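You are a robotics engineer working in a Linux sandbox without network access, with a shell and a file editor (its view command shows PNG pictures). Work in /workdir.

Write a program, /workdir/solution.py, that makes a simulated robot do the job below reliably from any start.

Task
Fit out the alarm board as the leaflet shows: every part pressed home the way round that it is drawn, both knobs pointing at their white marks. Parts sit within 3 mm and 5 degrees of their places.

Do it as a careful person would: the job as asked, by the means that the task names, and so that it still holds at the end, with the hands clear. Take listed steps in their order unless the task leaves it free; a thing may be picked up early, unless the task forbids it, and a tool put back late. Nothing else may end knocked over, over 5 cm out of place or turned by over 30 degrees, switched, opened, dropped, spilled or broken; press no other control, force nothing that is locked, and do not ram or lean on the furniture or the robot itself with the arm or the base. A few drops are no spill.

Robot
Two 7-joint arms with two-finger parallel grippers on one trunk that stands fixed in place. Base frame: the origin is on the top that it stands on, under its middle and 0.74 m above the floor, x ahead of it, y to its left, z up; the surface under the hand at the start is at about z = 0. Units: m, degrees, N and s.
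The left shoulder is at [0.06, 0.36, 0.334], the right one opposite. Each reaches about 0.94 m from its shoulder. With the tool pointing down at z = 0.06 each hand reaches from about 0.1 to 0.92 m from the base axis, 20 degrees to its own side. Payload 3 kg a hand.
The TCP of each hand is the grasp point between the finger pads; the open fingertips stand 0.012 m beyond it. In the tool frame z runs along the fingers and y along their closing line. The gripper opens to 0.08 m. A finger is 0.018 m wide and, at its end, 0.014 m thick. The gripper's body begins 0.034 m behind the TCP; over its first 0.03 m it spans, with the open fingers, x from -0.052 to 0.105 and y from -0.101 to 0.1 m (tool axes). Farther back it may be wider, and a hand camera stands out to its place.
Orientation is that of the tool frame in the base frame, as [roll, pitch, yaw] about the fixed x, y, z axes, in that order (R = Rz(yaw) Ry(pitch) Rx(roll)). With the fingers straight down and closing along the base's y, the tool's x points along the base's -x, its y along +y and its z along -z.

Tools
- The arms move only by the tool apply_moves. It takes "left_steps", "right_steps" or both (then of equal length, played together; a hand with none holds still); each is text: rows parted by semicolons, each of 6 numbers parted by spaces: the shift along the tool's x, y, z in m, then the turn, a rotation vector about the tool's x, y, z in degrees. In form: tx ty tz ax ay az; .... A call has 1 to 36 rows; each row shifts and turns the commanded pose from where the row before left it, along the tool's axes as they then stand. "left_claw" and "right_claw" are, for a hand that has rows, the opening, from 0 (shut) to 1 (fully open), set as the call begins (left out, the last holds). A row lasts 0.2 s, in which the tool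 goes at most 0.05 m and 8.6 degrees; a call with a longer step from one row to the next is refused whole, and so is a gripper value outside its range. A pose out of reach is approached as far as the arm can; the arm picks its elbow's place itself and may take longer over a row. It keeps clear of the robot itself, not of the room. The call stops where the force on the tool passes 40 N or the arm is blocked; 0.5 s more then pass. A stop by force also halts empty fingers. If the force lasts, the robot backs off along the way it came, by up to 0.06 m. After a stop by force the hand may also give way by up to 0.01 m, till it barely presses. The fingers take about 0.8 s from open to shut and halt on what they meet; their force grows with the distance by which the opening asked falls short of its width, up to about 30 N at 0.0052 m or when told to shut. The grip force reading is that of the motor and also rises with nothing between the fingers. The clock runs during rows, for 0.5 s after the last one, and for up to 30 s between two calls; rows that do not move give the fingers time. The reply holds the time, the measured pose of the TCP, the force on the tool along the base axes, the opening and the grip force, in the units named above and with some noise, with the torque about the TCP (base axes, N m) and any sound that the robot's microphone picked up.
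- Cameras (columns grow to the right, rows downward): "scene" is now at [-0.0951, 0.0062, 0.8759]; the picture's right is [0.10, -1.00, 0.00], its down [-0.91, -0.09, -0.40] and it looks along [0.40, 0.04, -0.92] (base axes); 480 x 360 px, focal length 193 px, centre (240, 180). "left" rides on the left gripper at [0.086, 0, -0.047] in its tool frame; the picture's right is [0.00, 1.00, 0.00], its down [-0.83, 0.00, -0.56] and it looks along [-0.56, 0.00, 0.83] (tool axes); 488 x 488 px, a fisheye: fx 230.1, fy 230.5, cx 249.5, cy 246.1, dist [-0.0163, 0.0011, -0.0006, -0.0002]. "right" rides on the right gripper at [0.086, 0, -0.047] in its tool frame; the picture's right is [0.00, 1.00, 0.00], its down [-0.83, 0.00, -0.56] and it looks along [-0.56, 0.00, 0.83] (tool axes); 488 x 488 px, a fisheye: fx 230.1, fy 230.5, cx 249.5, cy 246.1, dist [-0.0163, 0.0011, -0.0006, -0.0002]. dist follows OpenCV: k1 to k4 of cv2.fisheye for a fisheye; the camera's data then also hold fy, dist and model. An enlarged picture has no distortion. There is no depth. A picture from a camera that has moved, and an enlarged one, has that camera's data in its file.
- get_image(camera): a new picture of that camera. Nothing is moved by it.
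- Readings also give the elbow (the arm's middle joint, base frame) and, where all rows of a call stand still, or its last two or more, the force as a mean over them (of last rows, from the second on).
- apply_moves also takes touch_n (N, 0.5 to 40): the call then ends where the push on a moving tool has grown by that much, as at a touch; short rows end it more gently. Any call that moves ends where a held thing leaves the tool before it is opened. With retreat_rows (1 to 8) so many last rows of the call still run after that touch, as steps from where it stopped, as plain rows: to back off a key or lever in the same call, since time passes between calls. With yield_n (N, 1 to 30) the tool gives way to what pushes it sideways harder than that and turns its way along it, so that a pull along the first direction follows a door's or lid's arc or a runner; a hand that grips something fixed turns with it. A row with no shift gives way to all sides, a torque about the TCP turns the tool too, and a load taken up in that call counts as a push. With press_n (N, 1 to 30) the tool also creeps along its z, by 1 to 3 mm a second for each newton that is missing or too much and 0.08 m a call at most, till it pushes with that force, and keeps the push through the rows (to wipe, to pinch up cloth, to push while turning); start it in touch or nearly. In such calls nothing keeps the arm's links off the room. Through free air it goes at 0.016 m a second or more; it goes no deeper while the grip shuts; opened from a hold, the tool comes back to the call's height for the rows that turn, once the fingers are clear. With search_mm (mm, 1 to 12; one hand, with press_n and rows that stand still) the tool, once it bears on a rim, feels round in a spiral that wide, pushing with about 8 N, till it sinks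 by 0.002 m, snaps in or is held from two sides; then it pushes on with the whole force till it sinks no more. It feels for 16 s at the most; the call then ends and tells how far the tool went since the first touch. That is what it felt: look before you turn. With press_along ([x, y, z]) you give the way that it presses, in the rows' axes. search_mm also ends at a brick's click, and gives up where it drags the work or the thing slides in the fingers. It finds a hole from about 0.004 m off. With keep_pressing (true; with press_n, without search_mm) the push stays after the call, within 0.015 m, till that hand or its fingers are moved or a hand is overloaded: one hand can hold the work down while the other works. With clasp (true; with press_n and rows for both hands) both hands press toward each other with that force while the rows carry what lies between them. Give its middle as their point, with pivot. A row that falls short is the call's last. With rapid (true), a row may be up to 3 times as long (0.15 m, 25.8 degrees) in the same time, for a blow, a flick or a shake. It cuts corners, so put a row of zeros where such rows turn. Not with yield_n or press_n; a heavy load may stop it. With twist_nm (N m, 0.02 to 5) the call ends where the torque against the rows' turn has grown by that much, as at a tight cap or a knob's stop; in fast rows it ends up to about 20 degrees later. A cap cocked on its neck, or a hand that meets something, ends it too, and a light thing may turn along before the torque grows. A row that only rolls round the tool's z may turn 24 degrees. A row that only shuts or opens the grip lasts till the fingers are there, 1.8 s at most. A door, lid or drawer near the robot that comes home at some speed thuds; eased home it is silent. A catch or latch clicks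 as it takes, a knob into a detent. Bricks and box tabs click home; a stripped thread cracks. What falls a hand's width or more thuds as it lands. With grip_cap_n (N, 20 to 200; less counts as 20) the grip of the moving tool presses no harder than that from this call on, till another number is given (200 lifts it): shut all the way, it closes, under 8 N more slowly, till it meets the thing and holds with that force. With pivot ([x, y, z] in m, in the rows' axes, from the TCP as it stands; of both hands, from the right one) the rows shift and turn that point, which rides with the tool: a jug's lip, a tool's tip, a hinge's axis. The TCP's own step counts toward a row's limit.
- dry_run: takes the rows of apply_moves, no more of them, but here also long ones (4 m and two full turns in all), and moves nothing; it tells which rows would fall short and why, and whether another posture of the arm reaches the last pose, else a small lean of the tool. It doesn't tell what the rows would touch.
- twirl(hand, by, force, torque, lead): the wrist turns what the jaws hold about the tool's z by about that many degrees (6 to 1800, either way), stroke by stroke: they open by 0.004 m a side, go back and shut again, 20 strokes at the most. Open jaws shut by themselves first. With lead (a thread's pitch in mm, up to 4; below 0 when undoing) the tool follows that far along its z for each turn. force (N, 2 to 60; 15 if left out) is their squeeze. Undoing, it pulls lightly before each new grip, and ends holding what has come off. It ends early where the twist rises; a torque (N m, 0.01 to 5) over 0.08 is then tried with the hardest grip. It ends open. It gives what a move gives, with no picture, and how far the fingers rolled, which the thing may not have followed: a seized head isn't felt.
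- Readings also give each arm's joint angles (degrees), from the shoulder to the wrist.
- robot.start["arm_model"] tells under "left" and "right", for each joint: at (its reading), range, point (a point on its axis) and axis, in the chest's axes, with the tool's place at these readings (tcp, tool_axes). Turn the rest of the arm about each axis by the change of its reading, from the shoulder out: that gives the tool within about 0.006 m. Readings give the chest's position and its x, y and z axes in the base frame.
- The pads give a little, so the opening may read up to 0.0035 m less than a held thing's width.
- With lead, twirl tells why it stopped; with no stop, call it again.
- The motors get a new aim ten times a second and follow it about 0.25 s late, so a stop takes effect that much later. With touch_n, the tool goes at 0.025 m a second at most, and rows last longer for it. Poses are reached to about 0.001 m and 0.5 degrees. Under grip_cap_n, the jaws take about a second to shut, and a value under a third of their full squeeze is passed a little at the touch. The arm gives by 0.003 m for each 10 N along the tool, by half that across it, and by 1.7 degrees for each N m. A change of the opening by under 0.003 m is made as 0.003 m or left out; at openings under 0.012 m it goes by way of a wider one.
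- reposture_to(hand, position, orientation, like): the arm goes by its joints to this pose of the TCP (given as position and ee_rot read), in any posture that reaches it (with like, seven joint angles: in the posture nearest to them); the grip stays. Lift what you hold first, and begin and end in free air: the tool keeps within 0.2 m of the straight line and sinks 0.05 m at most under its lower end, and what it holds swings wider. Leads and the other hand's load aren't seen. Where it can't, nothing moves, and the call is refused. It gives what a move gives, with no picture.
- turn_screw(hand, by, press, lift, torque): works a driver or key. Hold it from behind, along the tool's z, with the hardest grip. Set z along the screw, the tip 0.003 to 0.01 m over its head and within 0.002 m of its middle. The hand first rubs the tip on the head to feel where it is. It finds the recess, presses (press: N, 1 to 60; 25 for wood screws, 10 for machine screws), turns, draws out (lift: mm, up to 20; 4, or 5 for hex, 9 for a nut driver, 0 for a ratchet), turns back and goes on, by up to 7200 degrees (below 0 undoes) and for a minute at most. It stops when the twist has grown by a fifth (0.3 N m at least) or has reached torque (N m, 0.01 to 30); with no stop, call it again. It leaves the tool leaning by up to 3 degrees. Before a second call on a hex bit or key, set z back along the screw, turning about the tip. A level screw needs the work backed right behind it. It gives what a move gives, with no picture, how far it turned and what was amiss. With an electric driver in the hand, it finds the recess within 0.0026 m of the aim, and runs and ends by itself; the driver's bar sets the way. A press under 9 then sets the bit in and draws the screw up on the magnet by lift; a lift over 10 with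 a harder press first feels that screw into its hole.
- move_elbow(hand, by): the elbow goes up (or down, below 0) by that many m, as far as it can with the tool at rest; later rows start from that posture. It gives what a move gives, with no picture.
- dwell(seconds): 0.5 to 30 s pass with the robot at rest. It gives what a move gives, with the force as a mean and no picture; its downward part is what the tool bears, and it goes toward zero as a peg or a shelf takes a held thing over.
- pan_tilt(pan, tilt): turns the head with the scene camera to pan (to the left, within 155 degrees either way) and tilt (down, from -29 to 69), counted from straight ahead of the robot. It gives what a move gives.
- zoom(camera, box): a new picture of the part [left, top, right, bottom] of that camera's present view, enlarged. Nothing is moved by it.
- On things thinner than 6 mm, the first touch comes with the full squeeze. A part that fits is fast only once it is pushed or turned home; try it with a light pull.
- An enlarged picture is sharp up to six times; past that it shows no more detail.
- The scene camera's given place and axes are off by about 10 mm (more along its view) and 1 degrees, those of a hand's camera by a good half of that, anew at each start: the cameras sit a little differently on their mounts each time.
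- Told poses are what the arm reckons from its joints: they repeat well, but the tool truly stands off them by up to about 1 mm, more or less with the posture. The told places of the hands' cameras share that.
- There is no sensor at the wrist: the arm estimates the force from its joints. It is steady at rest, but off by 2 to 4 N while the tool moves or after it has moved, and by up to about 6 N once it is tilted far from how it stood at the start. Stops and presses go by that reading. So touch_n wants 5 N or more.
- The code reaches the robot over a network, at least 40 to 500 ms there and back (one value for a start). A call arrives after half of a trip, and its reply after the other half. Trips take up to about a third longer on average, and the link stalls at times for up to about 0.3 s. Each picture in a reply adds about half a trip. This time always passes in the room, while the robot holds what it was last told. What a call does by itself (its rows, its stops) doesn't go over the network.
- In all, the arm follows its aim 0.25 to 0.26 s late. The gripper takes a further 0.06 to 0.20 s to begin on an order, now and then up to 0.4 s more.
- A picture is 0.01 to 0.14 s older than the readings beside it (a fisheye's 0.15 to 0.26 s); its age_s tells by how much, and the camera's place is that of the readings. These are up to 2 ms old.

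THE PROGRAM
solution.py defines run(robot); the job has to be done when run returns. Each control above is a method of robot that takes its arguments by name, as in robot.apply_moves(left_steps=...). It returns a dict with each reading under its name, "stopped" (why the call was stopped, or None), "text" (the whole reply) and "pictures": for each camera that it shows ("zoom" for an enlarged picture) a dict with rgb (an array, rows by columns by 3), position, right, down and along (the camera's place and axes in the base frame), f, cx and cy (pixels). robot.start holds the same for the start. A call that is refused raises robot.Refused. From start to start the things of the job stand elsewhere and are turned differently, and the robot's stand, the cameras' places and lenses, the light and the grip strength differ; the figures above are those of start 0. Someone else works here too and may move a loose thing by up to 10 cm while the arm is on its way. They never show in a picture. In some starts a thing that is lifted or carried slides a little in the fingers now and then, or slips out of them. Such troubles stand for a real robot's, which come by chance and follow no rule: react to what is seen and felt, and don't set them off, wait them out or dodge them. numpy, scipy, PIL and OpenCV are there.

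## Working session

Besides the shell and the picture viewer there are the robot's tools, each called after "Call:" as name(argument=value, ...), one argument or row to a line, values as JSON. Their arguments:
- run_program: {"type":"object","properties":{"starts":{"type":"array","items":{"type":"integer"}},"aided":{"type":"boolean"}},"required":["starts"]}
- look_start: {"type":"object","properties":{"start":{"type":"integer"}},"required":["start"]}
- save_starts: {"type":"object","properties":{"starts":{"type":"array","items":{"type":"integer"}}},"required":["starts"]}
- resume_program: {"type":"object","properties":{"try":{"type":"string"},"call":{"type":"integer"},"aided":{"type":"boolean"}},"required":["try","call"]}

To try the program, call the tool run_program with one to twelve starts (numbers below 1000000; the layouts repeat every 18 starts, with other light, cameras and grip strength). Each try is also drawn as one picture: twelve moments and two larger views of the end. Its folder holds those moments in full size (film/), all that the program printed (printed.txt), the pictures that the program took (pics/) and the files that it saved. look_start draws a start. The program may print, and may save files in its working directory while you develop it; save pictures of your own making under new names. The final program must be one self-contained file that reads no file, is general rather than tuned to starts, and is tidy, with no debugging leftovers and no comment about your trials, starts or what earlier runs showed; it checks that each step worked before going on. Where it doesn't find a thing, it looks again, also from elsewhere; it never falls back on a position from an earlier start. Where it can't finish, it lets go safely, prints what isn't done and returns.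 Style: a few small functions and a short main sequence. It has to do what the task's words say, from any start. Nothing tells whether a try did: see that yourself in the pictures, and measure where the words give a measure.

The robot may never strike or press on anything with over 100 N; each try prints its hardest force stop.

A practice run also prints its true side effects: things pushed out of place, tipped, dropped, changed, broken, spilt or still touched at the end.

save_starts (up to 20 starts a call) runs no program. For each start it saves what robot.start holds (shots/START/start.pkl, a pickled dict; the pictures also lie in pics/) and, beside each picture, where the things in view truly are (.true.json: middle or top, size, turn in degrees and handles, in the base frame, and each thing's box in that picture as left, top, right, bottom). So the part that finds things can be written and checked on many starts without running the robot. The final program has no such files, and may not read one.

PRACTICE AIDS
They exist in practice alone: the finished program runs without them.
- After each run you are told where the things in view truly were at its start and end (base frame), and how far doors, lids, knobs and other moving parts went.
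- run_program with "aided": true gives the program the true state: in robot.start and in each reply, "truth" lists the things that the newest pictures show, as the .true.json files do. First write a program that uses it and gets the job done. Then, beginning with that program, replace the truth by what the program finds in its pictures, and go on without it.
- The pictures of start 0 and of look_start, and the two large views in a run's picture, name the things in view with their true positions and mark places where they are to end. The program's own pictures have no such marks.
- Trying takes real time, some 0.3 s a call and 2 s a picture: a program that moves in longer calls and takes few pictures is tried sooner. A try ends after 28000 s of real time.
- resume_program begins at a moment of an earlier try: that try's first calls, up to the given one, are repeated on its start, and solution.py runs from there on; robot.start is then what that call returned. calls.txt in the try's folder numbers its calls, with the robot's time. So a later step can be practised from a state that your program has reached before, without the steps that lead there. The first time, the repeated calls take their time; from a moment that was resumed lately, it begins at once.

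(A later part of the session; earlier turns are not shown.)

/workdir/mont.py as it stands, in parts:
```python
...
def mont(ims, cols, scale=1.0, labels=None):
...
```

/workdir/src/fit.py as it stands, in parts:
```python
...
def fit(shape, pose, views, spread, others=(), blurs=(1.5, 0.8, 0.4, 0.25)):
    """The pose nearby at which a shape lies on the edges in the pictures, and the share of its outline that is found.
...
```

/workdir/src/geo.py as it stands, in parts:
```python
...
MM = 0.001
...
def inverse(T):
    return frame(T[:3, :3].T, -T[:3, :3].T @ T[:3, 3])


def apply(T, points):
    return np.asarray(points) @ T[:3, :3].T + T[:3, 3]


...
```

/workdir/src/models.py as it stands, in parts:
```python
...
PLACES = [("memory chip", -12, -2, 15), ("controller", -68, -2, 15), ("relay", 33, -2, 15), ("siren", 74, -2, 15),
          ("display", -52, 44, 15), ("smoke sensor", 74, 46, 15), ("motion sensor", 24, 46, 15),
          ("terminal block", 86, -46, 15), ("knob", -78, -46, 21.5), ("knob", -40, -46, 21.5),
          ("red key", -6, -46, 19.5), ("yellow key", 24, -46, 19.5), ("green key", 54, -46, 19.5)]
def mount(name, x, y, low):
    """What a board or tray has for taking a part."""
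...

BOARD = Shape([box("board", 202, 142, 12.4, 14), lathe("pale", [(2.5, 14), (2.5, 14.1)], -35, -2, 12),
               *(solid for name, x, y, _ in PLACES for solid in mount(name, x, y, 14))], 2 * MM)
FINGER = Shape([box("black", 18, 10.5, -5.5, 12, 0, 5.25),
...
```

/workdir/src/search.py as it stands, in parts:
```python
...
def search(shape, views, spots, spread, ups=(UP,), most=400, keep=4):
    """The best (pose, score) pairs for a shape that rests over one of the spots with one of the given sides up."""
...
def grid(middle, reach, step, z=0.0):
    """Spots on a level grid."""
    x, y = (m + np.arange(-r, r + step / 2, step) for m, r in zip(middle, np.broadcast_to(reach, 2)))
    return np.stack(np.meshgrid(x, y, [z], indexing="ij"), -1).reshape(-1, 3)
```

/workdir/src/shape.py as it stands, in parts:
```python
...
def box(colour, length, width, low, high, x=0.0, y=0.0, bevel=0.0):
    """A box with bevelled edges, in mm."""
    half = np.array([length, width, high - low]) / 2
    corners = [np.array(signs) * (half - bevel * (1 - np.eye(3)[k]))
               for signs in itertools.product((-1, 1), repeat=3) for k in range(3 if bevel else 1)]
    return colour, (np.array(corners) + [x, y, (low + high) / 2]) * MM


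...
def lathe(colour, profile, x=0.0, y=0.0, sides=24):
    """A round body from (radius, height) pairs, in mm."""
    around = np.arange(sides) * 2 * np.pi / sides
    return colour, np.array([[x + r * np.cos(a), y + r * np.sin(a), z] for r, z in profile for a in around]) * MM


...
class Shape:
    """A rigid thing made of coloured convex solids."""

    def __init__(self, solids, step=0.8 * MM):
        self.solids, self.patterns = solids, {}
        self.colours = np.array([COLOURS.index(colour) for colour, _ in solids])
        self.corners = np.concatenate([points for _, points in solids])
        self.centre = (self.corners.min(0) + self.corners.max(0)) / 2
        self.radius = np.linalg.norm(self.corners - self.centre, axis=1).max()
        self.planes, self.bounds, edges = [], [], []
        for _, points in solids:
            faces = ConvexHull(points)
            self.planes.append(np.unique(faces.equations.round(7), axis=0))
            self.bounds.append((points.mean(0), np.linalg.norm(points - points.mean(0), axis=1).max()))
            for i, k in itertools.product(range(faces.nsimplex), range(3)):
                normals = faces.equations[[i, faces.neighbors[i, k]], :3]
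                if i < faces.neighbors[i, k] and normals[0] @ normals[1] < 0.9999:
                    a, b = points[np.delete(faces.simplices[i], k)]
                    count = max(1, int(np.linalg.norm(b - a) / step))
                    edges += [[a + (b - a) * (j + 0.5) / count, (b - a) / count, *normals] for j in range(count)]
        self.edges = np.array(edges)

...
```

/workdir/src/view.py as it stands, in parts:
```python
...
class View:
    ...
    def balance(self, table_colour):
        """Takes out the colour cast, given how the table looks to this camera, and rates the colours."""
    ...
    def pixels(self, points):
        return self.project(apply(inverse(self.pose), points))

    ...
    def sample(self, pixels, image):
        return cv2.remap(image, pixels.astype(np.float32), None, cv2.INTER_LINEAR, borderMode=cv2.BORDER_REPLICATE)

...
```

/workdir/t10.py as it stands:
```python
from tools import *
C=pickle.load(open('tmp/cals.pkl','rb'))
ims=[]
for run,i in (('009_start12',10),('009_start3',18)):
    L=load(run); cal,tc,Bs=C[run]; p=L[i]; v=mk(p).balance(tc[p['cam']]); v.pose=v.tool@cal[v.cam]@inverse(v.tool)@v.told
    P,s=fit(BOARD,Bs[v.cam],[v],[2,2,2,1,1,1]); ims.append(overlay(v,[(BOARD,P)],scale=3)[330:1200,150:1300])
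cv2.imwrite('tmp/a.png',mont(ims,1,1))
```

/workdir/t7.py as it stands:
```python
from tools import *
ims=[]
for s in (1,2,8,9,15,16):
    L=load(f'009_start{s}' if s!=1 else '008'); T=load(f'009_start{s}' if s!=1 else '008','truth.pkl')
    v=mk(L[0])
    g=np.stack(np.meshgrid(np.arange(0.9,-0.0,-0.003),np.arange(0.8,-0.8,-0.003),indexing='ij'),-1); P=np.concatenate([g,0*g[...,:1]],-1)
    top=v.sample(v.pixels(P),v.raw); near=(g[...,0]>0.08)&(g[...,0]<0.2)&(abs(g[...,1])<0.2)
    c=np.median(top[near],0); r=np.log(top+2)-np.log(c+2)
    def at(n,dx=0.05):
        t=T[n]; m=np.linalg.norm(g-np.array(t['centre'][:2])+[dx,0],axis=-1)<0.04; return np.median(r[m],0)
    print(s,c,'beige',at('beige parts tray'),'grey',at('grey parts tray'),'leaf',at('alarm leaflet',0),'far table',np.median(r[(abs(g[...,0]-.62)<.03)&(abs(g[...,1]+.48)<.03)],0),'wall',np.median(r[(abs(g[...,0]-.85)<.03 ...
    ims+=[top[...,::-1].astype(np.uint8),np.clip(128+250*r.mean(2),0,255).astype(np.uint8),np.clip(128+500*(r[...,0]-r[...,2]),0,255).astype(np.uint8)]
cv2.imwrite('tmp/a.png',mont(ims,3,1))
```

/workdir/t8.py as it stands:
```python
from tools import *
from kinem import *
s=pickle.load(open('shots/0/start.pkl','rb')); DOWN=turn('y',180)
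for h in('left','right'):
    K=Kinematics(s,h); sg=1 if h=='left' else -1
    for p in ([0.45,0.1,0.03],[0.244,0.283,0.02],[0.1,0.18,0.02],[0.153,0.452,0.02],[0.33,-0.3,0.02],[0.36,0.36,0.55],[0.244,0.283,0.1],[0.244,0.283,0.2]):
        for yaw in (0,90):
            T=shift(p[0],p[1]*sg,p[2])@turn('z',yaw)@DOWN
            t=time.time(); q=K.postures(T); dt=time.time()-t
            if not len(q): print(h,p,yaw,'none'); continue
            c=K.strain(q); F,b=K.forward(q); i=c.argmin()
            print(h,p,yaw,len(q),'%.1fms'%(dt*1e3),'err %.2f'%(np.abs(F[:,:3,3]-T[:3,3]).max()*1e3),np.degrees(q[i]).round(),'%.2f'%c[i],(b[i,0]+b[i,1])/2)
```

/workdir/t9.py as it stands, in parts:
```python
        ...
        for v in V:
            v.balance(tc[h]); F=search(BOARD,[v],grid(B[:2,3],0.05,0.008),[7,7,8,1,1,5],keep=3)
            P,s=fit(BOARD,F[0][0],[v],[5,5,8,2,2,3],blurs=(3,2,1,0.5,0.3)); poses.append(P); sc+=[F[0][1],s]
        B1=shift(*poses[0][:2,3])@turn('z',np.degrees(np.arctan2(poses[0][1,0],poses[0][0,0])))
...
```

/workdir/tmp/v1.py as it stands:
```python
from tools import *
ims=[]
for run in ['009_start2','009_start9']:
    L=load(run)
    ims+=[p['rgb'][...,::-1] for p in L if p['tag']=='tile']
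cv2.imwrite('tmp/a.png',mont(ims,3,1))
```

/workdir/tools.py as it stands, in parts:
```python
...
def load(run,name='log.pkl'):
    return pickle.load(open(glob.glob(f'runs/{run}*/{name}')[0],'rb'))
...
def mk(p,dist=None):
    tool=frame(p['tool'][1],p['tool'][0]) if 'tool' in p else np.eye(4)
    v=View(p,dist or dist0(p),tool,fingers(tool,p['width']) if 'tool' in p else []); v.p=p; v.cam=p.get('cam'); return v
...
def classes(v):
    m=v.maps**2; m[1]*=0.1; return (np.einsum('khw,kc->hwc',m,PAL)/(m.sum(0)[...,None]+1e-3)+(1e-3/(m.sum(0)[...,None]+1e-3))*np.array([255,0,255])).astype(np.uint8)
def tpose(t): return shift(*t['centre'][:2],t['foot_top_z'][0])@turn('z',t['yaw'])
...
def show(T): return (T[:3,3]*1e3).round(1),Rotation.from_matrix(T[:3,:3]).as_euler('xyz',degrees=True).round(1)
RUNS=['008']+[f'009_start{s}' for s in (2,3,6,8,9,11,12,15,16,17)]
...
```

View /workdir/tmp/a.png

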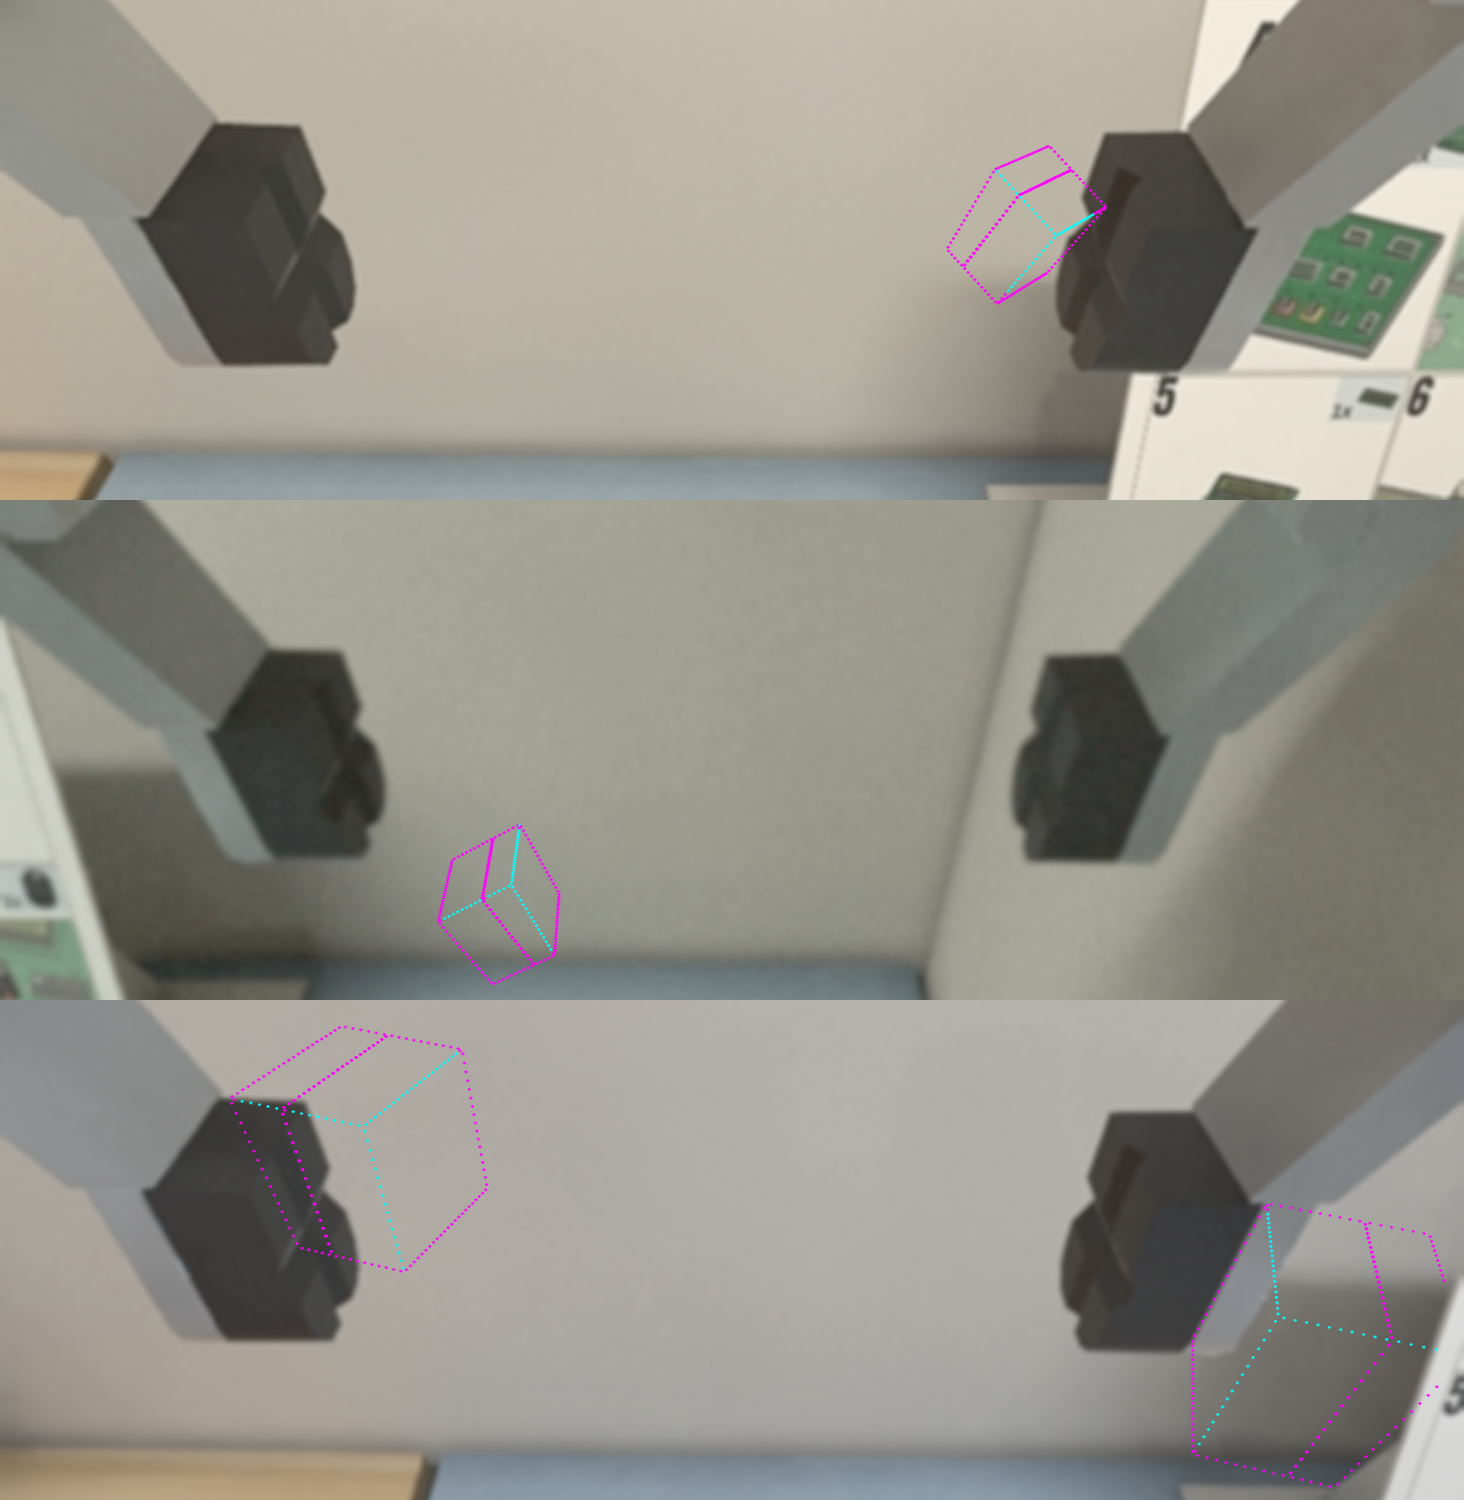

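```bash
cd /workdir && echo $PYTHONPATH && mkdir -p old/t && mv t1.py t2.py t3.py t4.py t5.py t6.py t7.py t8.py t10.py ba.py kin.py specs.py exp1.py exp2.py exp3.py old/t/ 2>/dev/null; python3 - < tmp/v1.py
```

```text
(no output)
```

View /workdir/tmp/a.png

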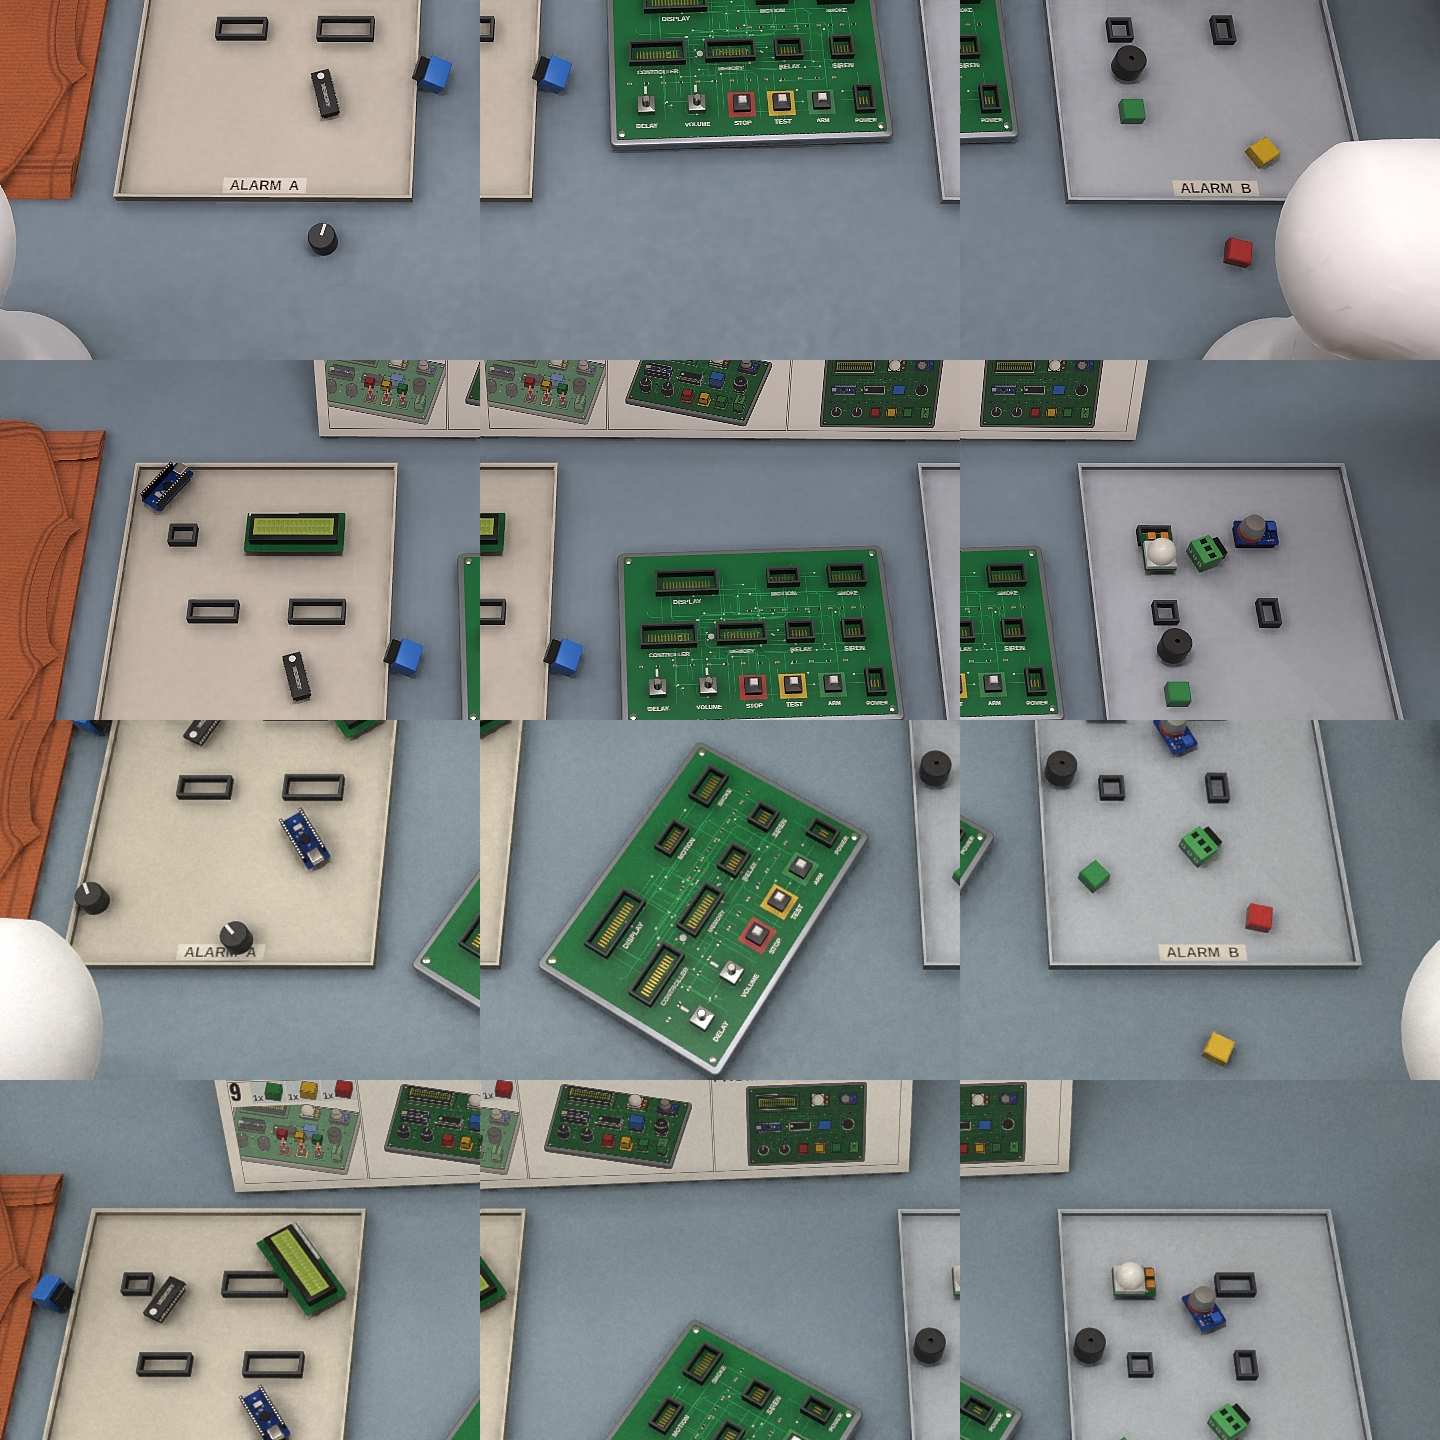

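```bash
cd /workdir && python3 - <<'E'
import json,glob
for s in range(18):
    j=json.load(open(f'shots/{s}/pics/000_scene.json')); k=json.load(open(f'shots/{s}/pics/000_left.json'))
    print(s,round(j['f']),j['cx'],j['cy'],j.get('dist'),[round(x,3) for x in j['position']],'|',round(k['f'],1),k['cx'],k['cy'],k['dist'][0])
E
python3 - <<'E'
import re
s=open('/workdir/src/shape.py').read()
s=s.replace('''    """A rigid thing made of coloured convex solids."""

    def __init__(self, solids, step=0.8 * MM):''','''    """A rigid thing made of coloured convex solids, the first few of which may have no clear edges."""

    def __init__(self, solids, step=0.8 * MM, rounded=0):''')
s=s.replace('''        for _, points in solids:
            faces = ConvexHull(points)''','''        for number, (_, points) in enumerate(solids):
            faces = ConvexHull(points)''')
s=s.replace("if i < faces.neighbors[i, k] and normals","if number >= rounded and i < faces.neighbors[i, k] and normals")
open('/workdir/src/shape.py','w').write(s)
s=open('/workdir/src/models.py').read()
s=s.replace('''BOARD = Shape([box("board", 202, 142, 12.4, 14), lathe("pale", [(2.5, 14), (2.5, 14.1)], -35, -2, 12),
               *(solid for name, x, y, _ in PLACES for solid in mount(name, x, y, 14))], 2 * MM)''','''BOARD = Shape([box("pale", 212, 152, 0, 12.4, bevel=1.2), box("board", 202, 142, 12.4, 14),
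               lathe("pale", [(2.5, 14), (2.5, 14.1)], -35, -2, 12),
               *(solid for name, x, y, _ in PLACES for solid in mount(name, x, y, 14))], 2 * MM, rounded=1)''')
open('/workdir/src/models.py','w').write(s)
E
time python3 t9.py; cat t12.py
```

```text
0 193 240.0 180.0 None [-0.095, 0.006, 0.876] | 230.1 249.5 246.1 -0.0163
1 203 240.0 180.0 None [-0.1, 0.028, 0.877] | 230.1 249.5 246.1 -0.0163
2 218 240.0 180.0 None [-0.088, -0.004, 0.881] | 230.1 249.5 246.1 -0.0163
3 221 240.0 180.0 None [-0.092, 0.013, 0.879] | 230.1 249.5 246.1 -0.0163
4 215 240.0 180.0 None [-0.095, 0.005, 0.876] | 230.1 249.5 246.1 -0.0163
5 202 240.0 180.0 None [-0.089, -0.002, 0.881] | 230.1 249.5 246.1 -0.0163
6 229 240.0 180.0 None [-0.09, 0.01, 0.88] | 230.1 249.5 246.1 -0.0163
7 196 240.0 180.0 None [-0.094, 0.0, 0.877] | 230.1 249.5 246.1 -0.0163
8 182 240.0 180.0 None [-0.101, -0.032, 0.878] | 230.1 249.5 246.1 -0.0163
9 228 240.0 180.0 None [-0.094, 0.003, 0.876] | 230.1 249.5 246.1 -0.0163
10 230 240.0 180.0 None [-0.087, -0.003, 0.883] | 230.1 249.5 246.1 -0.0163
11 193 240.0 180.0 None [-0.092, -0.006, 0.878] | 230.1 249.5 246.1 -0.0163
12 208 240.0 180.0 None [-0.094, 0.008, 0.877] | 230.1 249.5 246.1 -0.0163
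13 217 240.0 180.0 None [-0.094, 0.002, 0.877] | 230.1 249.5 246.1 -0.0163
14 186 240.0 180.0 None [-0.091, -0.023, 0.883] | 230.1 249.5 246.1 -0.0163
15 190 240.0 180.0 None [-0.096, 0.009, 0.875] | 230.1 249.5 246.1 -0.0163
16 241 240.0 180.0 None [-0.099, 0.022, 0.876] | 230.1 249.5 246.1 -0.0163
17 228 240.0 180.0 None [-0.091, -0.018, 0.881] | 230.1 249.5 246.1 -0.0163
008 scene [0.54 0.27 0.25] (array([308.6, 115.5,   6.9]), array([ 0.1,  0.4, 96.2])) [0.312, 0.139, 0.016] 96.0 0.4
   left [0.8  0.83 0.65 0.83 0.72 0.86] rms 0.05 [311.8 139.5] 95.3 pads [-1.9  0.1  0.9] 0.54 2.0
   right [0.77 0.73 0.7  0.74 0.64 0.72 0.72 0.8 ] rms 0.11 [311.8 140. ] 95.2 pads [-1.6 -0.1  1. ] 0.47 3.8
009_start2 scene [0.53 0.4  0.3  0.27] (array([353.4, -93.3,  11.1]), array([  0.9,   0.4, -87.4])) [0.335, -0.08, 0.016] -88.0 0.4
   left [0.75 0.83 0.68 0.82 0.58 0.82 0.71 0.8 ] rms 0.06 [334.2 -79.9] -87.9 pads [-2.1 -0.2  1.3] 0.49 2.1
   right [0.74 0.82 0.73 0.82 0.38 0.34 0.73 0.8 ] rms 6.43 [334.4 -80.8] -87.7 pads [-1.2 -2.5  1.8] 0.48 3.9
009_start3 scene [0.56 0.42 0.29 0.26] (array([326.1,   0.9,   2.8]), array([ -0. ,   0.3, -80.6])) [0.334, 0.016, 0.016] -81.0 0.4
   left [0.77 0.84 0.66 0.83 0.64 0.85 0.73 0.82] rms 0.10 [334.4  16.7] -80.5 pads [-2.7  0.8  1. ] 0.5 2.1
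   right [0.75 0.83 0.7  0.85 0.64 0.81 0.73 0.83] rms 0.19 [334.8  17.7] -80.3 pads [-3.3  0.9  0.5] 0.53 3.8
009_start6 scene [0.55 0.27 0.26 0.22] (array([389. ,  87.3,   2.8]), array([-0.1, -0. , 93.7])) [0.383, 0.089, 0.016] 94.0 0.4
   left [0.78 0.79 0.73 0.77 0.67 0.81 0.74 0.83] rms 0.05 [382.1  89.7] 93.6 pads [-1.7 -0.1  1.7] 0.49 2.1
   right [0.77 0.73 0.75 0.75 0.64 0.73 0.73 0.79] rms 0.23 [382.1  89.3] 93.4 pads [-0.3 -0.3  0.6] 0.45 3.8
009_start8 scene [0.54 0.4  0.27 0.25] (array([ 344.9, -161.5,    6. ]), array([  0.2,   0.3, -98.9])) [0.357, -0.155, 0.016] -100.0 0.4
   left [0.74 0.83 0.69 0.82 0.62 0.84 0.71 0.79] rms 0.13 [ 357.3 -155. ] -99.5 pads [-2.8  0.4  1.1] 0.46 2.2
   right [0.75 0.85 0.68 0.84 0.61 0.76 0.71 0.79] rms 0.17 [ 357.7 -154.7] -100.1 pads [-3.5  0.   0.8] 0.53 3.9
009_start9 scene [0.52 0.43 0.27 0.26] (array([261.7,  38.4,  -2. ]), array([  0.1,  -0.2, -31.1])) [0.265, 0.034, 0.016] -32.0 0.4
   left [0.75 0.82 0.66 0.8  0.74 0.81 0.67 0.78] rms 0.08 [264.5  34.3] -31.4 pads [-1.7 -0.5  1.1] 0.52 2.2
   right [0.77 0.81 0.66 0.81 0.69 0.78 0.72 0.82] rms 0.08 [265.5  34.4] -31.2 pads [-2.9  1.4  1. ] 0.53 4.0
009_start11 scene [0.54 0.41 0.3  0.26] (array([310.5, -61.4,   1.4]), array([  0.4,  -0.1, -89.4])) [0.315, -0.07, 0.016] -90.0 0.4
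   left [0.78 0.84 0.68 0.83 0.6  0.85 0.73 0.81] rms 0.07 [315.9 -69.4] -89.7 pads [-2.7 -0.4  1.2] 0.52 2.3
   right [0.73 0.79 0.67 0.78 0.66 0.76 0.7  0.76] rms 0.17 [315.6 -70. ] -89.3 pads [-3.7 -0.1  1. ] 0.49 4.2
009_start12 scene [0.52 0.27 0.25 0.24] (array([268.6,  29.8,   8.4]), array([ -0. ,  -0.5, -11.2])) [0.26, 0.02, 0.016] -10.0 0.4
   left [0.77 0.82 0.6  0.82 0.71 0.81 0.68 0.82] rms 0.08 [260.   19.8] -9.8 pads [-3.  -0.3  1.6] 0.51 2.3
   right [0.78 0.77 0.63 0.81 0.65 0.77 0.67 0.79] rms 0.10 [259.6  18.6] -10.1 pads [-2.6 -0.9  1. ] 0.5 4.0
009_start15 scene [0.56 0.48 0.29 0.27] (array([263. , -11.5,  -1.4]), array([  0.1,   0.2, -12.4])) [0.252, -0.004, 0.016] -12.0 0.4
   left [0.74 0.77 0.61 0.8  0.74 0.76 0.72 0.76] rms 0.08 [252.2  -4.2] -11.8 pads [-2.7 -0.6  1.5] 0.48 2.2
   right [0.77 0.8  0.61 0.83 0.69 0.81 0.71 0.82] rms 0.07 [252.3  -4.8] -12.0 pads [-2.7 -0.2  0.9] 0.48 4.0
009_start16 scene [0.59 0.46 0.27 0.25] (array([345.3, 157.9,   5.5]), array([  -0.1,    0.4, -179.5])) [0.352, 0.152, 0.016] -180.0 0.4
   left [0.76 0.78 0.6  0.77 0.69 0.82 0.61 0.82] rms 0.10 [353.  151.4] 180.0 pads [-2.5 -1.   2.4] 0.52 2.2
   right [0.73 0.78 0.63 0.79 0.71 0.76 0.64 0.81] rms 0.09 [352.7 151.3] -179.8 pads [-2.6 -1.2  1.2] 0.48 4.0
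009_start17 scene [0.49 0.28 0.26 0.25] (array([ 339.5, -183.2,    8.7]), array([  0.6,  -0.1, -81. ])) [0.329, -0.171, 0.016] -81.0 0.4
   left [0.77 0.82 0.65 0.81 0.64 0.83 0.72 0.81] rms 0.17 [ 328.3 -171.1] -80.1 pads [-1.9  0.8  1.7] 0.47 2.3
   right [0.74 0.82 0.71 0.81] rms 0.06 [ 328.3 -171. ] -80.9 pads [-0.7  0.5  1.5] 0.49 3.2
from tools import *
V=[v for run in RUNS for v in calibrated(run,'fingers',0.1)]
cal,tc,B0=pickle.load(open('tmp/cal0.pkl','rb'))
def mk0(p,**k):
    v=mk(p,**k).balance(tc[p['cam']]); v.pose=v.tool@cal[v.cam]@inverse(v.tool)@v.told; return v
V0=[mk0(load('010')[i],dist=0.1) for i in (1,25,29)]
for v in V+V0: v.fingers=[]
d=dict(x0=-8.75,x1=8.75,t=8.5,t1=8.5,z0=-5.5,z1=11.3,i=0.0,o=12.)
def spec(d,v):
    w=v.p['width']*500; out=[]
    for g in(-1,1):
        out+=[('black',np.array([[x,g*(w+y),z] for x in(d['x0'],d['x1']) for y,z in((d['i'],d['z0']),(d['t'],d['z0']),(d['i'],d['z1']),(d['t1'],d['z1']))])*MM)]
        out+=[('pale',np.array([[x,g*(w+y),z] for x in(d['x0'],d['x1']) for y,z in((d['t'],d['z0']),(d['o']+1.5,d['z0']),(d['o'],d['z1']),(d['t1'],d['z1']))])*MM)]
    return out
d0,P=dimfit(spec,d,['t','t1','z0','z1','x0','x1','o'],V0,[v.tool for v in V0],[.2,.2,.2,.1,.1,.1],blurs=(1,.6,.4,.3,.2,.15))
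d,P=dimfit(spec,d,[],V,[v.tool for v in V],[2,2,2,.3,.3,.3],blurs=(2,1.5,1,.6,.4))
d,P=dimfit(spec,d,list(d),V,P,[1,1,1,.3,.3,.3],blurs=(1,.6,.4,.3,.25,.25))
E=np.array([np.r_[show(inverse(v.tool)@p)] for v,p in zip(V,P)]); print(E.mean(0),E.std(0)); print(E[:,:3].T)
cv2.imwrite('tmp/a.png',mont([overlay(v,[(Shape(spec(d,v)),p)],scale=3)[800:1300] for v,p in list(zip(V,P))[:3]],1,1))
real	0m43.351s
user	0m43.084s
sys	0m0.220s
```

```bash
cd /workdir && sed -i 's/F=search(BOARD,\[v\],grid(B\[:2,3\],0.05,0.008),\[7,7,8,1,1,5\],keep=3)/F=search(BOARD,[v],grid(B[:2,3],0.05,0.008),[7,7,8,1,1,5],keep=4)/; s/P,s=fit(BOARD,F\[0\]\[0\],\[v\],\[5,5,8,2,2,3\],blurs=(3,2,1,0.5,0.3)); poses.append(P); sc+=\[F\[0\]\[1\],s\]/P,s=max((fit(BOARD,g,[v],[5,5,8,2,2,3],blurs=(4,3,2,1,0.5,0.3)) for g in (F[0][0],polish(BOARD,(poses or [B])[0],[v],[10,10,10,1,1,2])[0])),key=lambda r:r[1]); poses.append(P); sc+=[F[0][1],s]/' t9.py && python3 t9.py | grep -v scene | cut -c1-70 && python3 t12.py
```

```text
   left [0.8  0.83 0.65 0.83 0.72 0.86] rms 0.05 [311.8 139.5] 95.3 pa
   right [0.77 0.73 0.7  0.74 0.64 0.72 0.72 0.8 ] rms 0.11 [311.8 140
   left [0.75 0.83 0.68 0.82 0.58 0.82 0.71 0.8 ] rms 0.06 [334.2 -79.
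   right [0.74 0.82 0.73 0.82 0.38 0.8  0.73 0.8 ] rms 0.10 [333.8 -79
   left [0.77 0.84 0.66 0.83 0.64 0.85 0.73 0.82] rms 0.10 [334.4  16.
   right [0.75 0.83 0.7  0.85 0.64 0.81 0.73 0.83] rms 0.19 [334.8  17
   left [0.78 0.79 0.73 0.77 0.67 0.81 0.74 0.83] rms 0.05 [382.1  89.
   right [0.77 0.73 0.75 0.75 0.64 0.73 0.73 0.79] rms 0.23 [382.1  89
   left [0.74 0.83 0.69 0.82 0.62 0.84 0.71 0.79] rms 0.13 [ 357.3 -15
   right [0.75 0.85 0.68 0.84 0.61 0.76 0.71 0.79] rms 0.18 [ 357.7 -1
   left [0.75 0.82 0.66 0.8  0.74 0.81 0.67 0.78] rms 0.08 [264.6  34.
   right [0.77 0.81 0.66 0.81 0.69 0.78 0.72 0.82] rms 0.08 [265.5  34
   left [0.78 0.84 0.68 0.83 0.6  0.85 0.73 0.81] rms 0.07 [315.9 -69.
   right [0.73 0.79 0.67 0.78 0.66 0.76 0.7  0.76] rms 0.17 [315.6 -70
   left [0.77 0.82 0.6  0.82 0.71 0.81 0.68 0.82] rms 0.08 [260.   19.
   right [0.78 0.77 0.63 0.81 0.65 0.77 0.67 0.79] rms 0.10 [259.6  18
   left [0.74 0.77 0.61 0.8  0.74 0.77 0.72 0.76] rms 0.08 [252.2  -4.
   right [0.77 0.8  0.61 0.83 0.69 0.81 0.71 0.82] rms 0.07 [252.3  -4
   left [0.76 0.78 0.6  0.77 0.69 0.82 0.61 0.82] rms 0.10 [353.  151.
   right [0.73 0.78 0.63 0.79 0.71 0.76 0.64 0.81] rms 0.09 [352.7 151
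   left [0.77 0.82 0.65 0.81 0.64 0.83 0.72 0.8 ] rms 0.18 [ 328.3 -17
   right [0.74 0.82 0.71 0.81] rms 0.06 [ 328.3 -171. ] -80.9 pads [-0
found 0.44 t=7.30 t1=8.75 z0=-5.20(0.27) z1=10.08(0.38) x0=-8.10(0.67) x1=9.38(0.55) o=12.15(0.11) 
found 0.69  
found 0.76 x0=-10.70(0.56) x1=8.23(0.46) t=8.96(0.29) t1=8.86(0.29) z0=-5.03(0.31) z1=9.19(0.38) i=0.38(0.24) o=12.96(0.32) 
[ 0.81  0.05 -0.16  0.05  0.   -0.03] [0.71 0.55 0.3  0.22 0.04 0.16]
[[ 1.1  0.8  1.4  1.8  0.1 -0.2  1.7  1.8  0.6 -0.2  0.9  0.2  0.4 -0.3  0.3  0.9  0.8  0.6  0.8  0.5  1.3  2.5]
 [ 0.4  0.6 -0.3  0.1  0.3  0.6 -0.1  0.6  0.4  0.2  0.   1.  -0.1 -0.1 -0.3 -0.8 -0.7 -0.4 -1.  -0.8  0.8  0.6]
 [-0.2  0.1 -0.1 -0.3 -0.  -0.5 -0.1 -0.4 -0.4 -0.5  0.1 -0.1 -0.  -0.6  0.1 -0.5 -0.3 -0.3  0.8  0.  -0.2 -0.2]]
```

View /workdir/tmp/a.png

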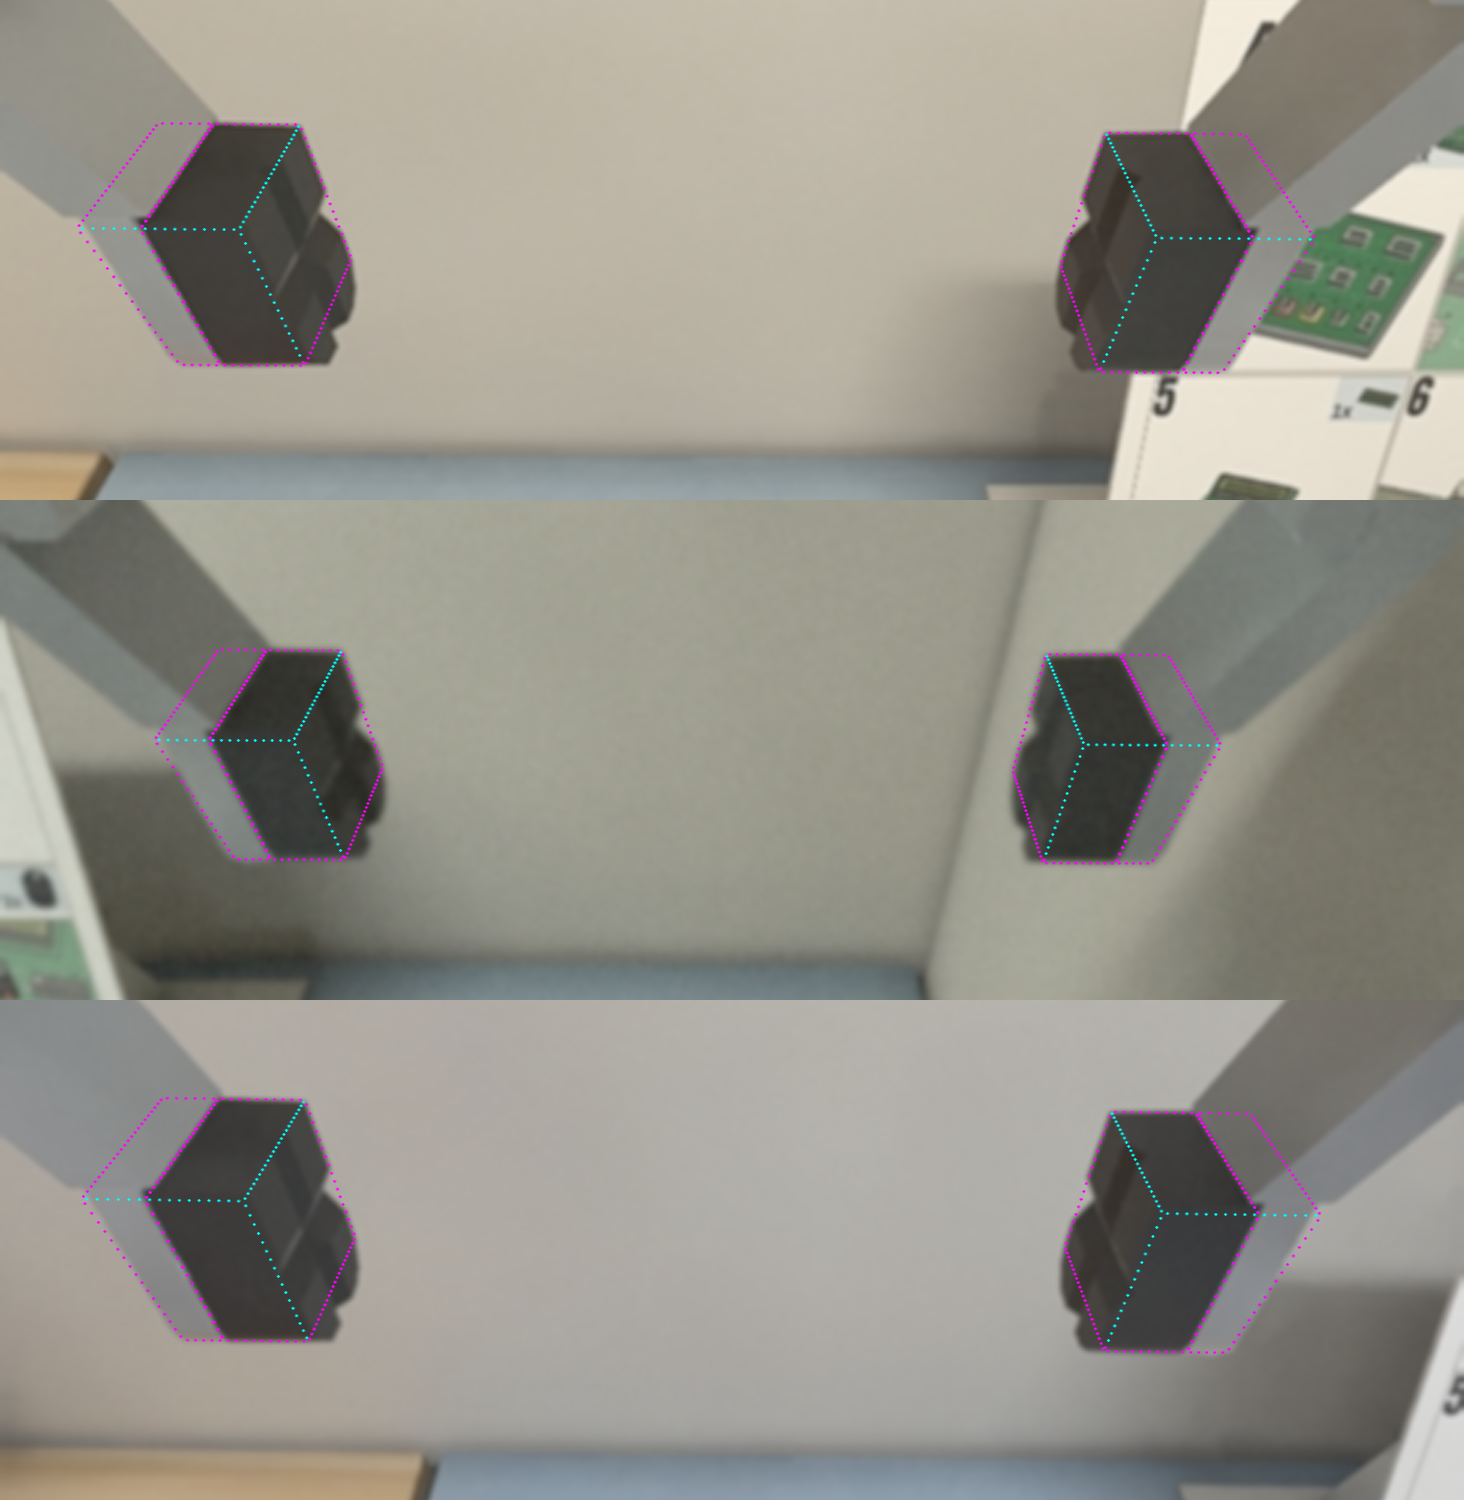

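```bash
cd /workdir
python3 - <<'E'
from tools import *
import collections
H=collections.defaultdict(list)
for s in range(18):
    t=json.load(open(f'shots/{s}/pics/000_scene.true.json')); th=t if isinstance(t,list) else t['things']
    tr=[x for x in th if 'tray' in x['name']]
    for x in th:
        if x.get('foot_top_z') and abs(x['foot_top_z'][0]-0.006)<0.0006 and x.get('tilt')==0:
            for y in tr:
                p=apply(inverse(tpose(y)),x['centre'])
                if abs(p[0])<.11 and abs(p[1])<.14: H[y['name'][:5],x['name']].append((p[0]*1e3,p[1]*1e3,x['yaw']-y['yaw']))
    print(s,[(x['name'][:9],x['centre'][:2],x['yaw']) for x in th if 'tray' in x['name'] or 'leaflet' in x['name']])
for k,v in H.items(): print(k,len(v),np.mean(v,0),np.std(v,0))
print([x for x in th if 'leaflet' in x['name'] or 'tray' in x['name']])
E
```

```text
0 [('alarm lea', [0.607, 0.057], -93.0), ('beige par', [0.328, 0.285], -90.0), ('grey part', [0.349, -0.229], -90.0)]
1 [('alarm lea', [0.623, 0.052], -89.0), ('beige par', [0.355, 0.39], -90.0)]
2 [('alarm lea', [0.62, -0.063], -91.0), ('grey part', [0.355, -0.33], -90.0), ('beige par', [0.355, 0.19], -90.0)]
3 [('alarm lea', [0.631, 0.002], -90.0), ('grey part', [0.355, -0.23], -90.0), ('beige par', [0.355, 0.29], -90.0)]
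4 [('alarm lea', [0.628, 0.074], -89.0), ('beige par', [0.351, 0.285], -90.0), ('grey part', [0.355, -0.23], -90.0)]
5 [('alarm lea', [0.624, 0.07], -90.0), ('beige par', [0.355, 0.29], -90.0), ('grey part', [0.355, -0.23], -90.0)]
6 [('alarm lea', [0.6, 0.099], -89.0), ('grey part', [0.355, -0.18], -90.0), ('beige par', [0.355, 0.34], -90.0)]
7 [('alarm lea', [0.61, -0.004], -88.0), ('beige par', [0.355, 0.29], -90.0)]
8 [('grey part', [0.355, -0.43], -90.0), ('alarm lea', [0.633, -0.22], -90.0)]
9 [('alarm lea', [0.62, 0.083], -87.0), ('beige par', [0.355, 0.29], -90.0), ('grey part', [0.355, -0.23], -90.0)]
10 [('alarm lea', [0.622, 0.048], -87.0), ('beige par', [0.326, 0.241], -90.0), ('grey part', [0.355, -0.28], -90.0)]
11 [('alarm lea', [0.624, -0.114], -88.0), ('beige par', [0.333, 0.179], -89.0), ('grey part', [0.355, -0.31], -90.0)]
12 [('alarm lea', [0.607, 0.04], -88.0), ('beige par', [0.355, 0.29], -90.0), ('grey part', [0.355, -0.23], -90.0)]
13 [('alarm lea', [0.615, 0.039], -93.0), ('beige par', [0.355, 0.29], -90.0), ('grey part', [0.355, -0.23], -90.0)]
14 [('alarm lea', [0.618, -0.024], -91.0), ('beige par', [0.341, 0.177], -96.0), ('grey part', [0.355, -0.33], -90.0)]
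15 [('alarm lea', [0.562, -0.01], -86.0), ('grey part', [0.305, -0.28], -90.0), ('beige par', [0.291, 0.245], -93.0)]
16 [('beige par', [0.355, 0.39], -90.0), ('alarm lea', [0.596, 0.121], -90.0)]
17 [('alarm lea', [0.617, -0.104], -90.0), ('grey part', [0.355, -0.43], -90.0)]
('beige', 'controller module') 3 [52.  0.  0.] [0. 0. 0.]
('beige', 'display module') 7 [29.77 69.95  0.  ] [0.38 0.13 0.  ]
('grey ', 'smoke sensor') 6 [25. 70.  0.] [0. 0. 0.]
('grey ', 'motion sensor') 2 [-55.  70.   0.] [0. 0. 0.]
('grey ', 'green terminal block') 3 [25. -0.  0.] [0. 0. 0.]
[{'name': 'alarm leaflet', 'centre': [0.617, -0.104, 0.133], 'size': [0.42, 0.193, 0.265], 'yaw': -90.0, 'tilt': 0, 'foot_top_z': [0.0, 0.265], 'box': [162, 70, 272, 158]}, {'name': 'grey parts tray', 'centre': [0.355, -0.43, 0.007], 'size': [0.22, 0.28, 0.013], 'yaw': -90.0, 'tilt': 0, 'foot_top_z': [0.0, 0.013], 'box': [275, 134, 339, 198]}]
```

```bash
cd /workdir && python3 - <<'E'
from tools import *
ims=[];ims2=[]
for run in RUNS[:6]:
    L=load(run); T=load(run,'truth.pkl'); cal,tc,Bs=pickle.load(open('tmp/cals.pkl','rb'))[run]
    v=mk(L[0]).balance(tc['scene']); B=Bs['left']
    F=search(BOARD,[v],grid((0.35,0),(0.25,0.45),0.01),[8,8,6,1,1,5],most=150)
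    P,s=fit(BOARD,F[0][0],[v],[5,5,8,1,1,3],blurs=(4,3,2,2)); v.pose=B@inverse(P)@v.pose
    Lf=tpose(T['alarm leaflet'])
    a,b=np.meshgrid(np.arange(-230,230)*MM,np.arange(300,-20,-1)*MM)
    X=apply(Lf,np.stack([a,-0.0965+b*np.sin(np.radians(20)),b*np.cos(np.radians(20))],-1))
    ims.append(v.sample(v.pixels(X),v.raw)[...,::-1].astype(np.uint8)); ims2.append(classes(v)); print(run,s,show(P),show(B))
cv2.imwrite('tmp/a.png',np.vstack([mont(ims[:3],3,1),cv2.resize(mont(ims2,3,1),(1380,690))]))
E
```

```text
008 0.5440919157013941 (array([307. , 114.4,   6.6]), array([-0.3,  0.6, 96.2])) (array([311.8, 139.5,   0. ]), array([ 0. ,  0. , 95.3]))
009_start2 0.5756011349381277 (array([352.2, -94.4,   9.8]), array([  1. ,   0.1, -88. ])) (array([334.2, -79.9,   0. ]), array([  0. ,   0. , -87.9]))
009_start3 0.5483875990936079 (array([327.1,   1. ,  -3.5]), array([ -0.5,  -0. , -80.4])) (array([334.4,  16.7,   0. ]), array([  0. ,   0. , -80.5]))
009_start6 0.5262926515810166 (array([389.7,  87.1,  -2.6]), array([-0.2,  0.1, 94.2])) (array([382.1,  89.7,   0. ]), array([ 0. ,  0. , 93.6]))
009_start8 0.48498782938954516 (array([ 346.6, -161.8,    0.6]), array([ -0.2,   0.2, -99.3])) (array([ 357.3, -155. ,    0. ]), array([  0. ,   0. , -99.5]))
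009_start9 0.5328932939294978 (array([262.7,  38. , -10.5]), array([ -0.1,  -0.2, -31.6])) (array([264.6,  34.3,   0. ]), array([  0. ,   0. , -31.4]))
```

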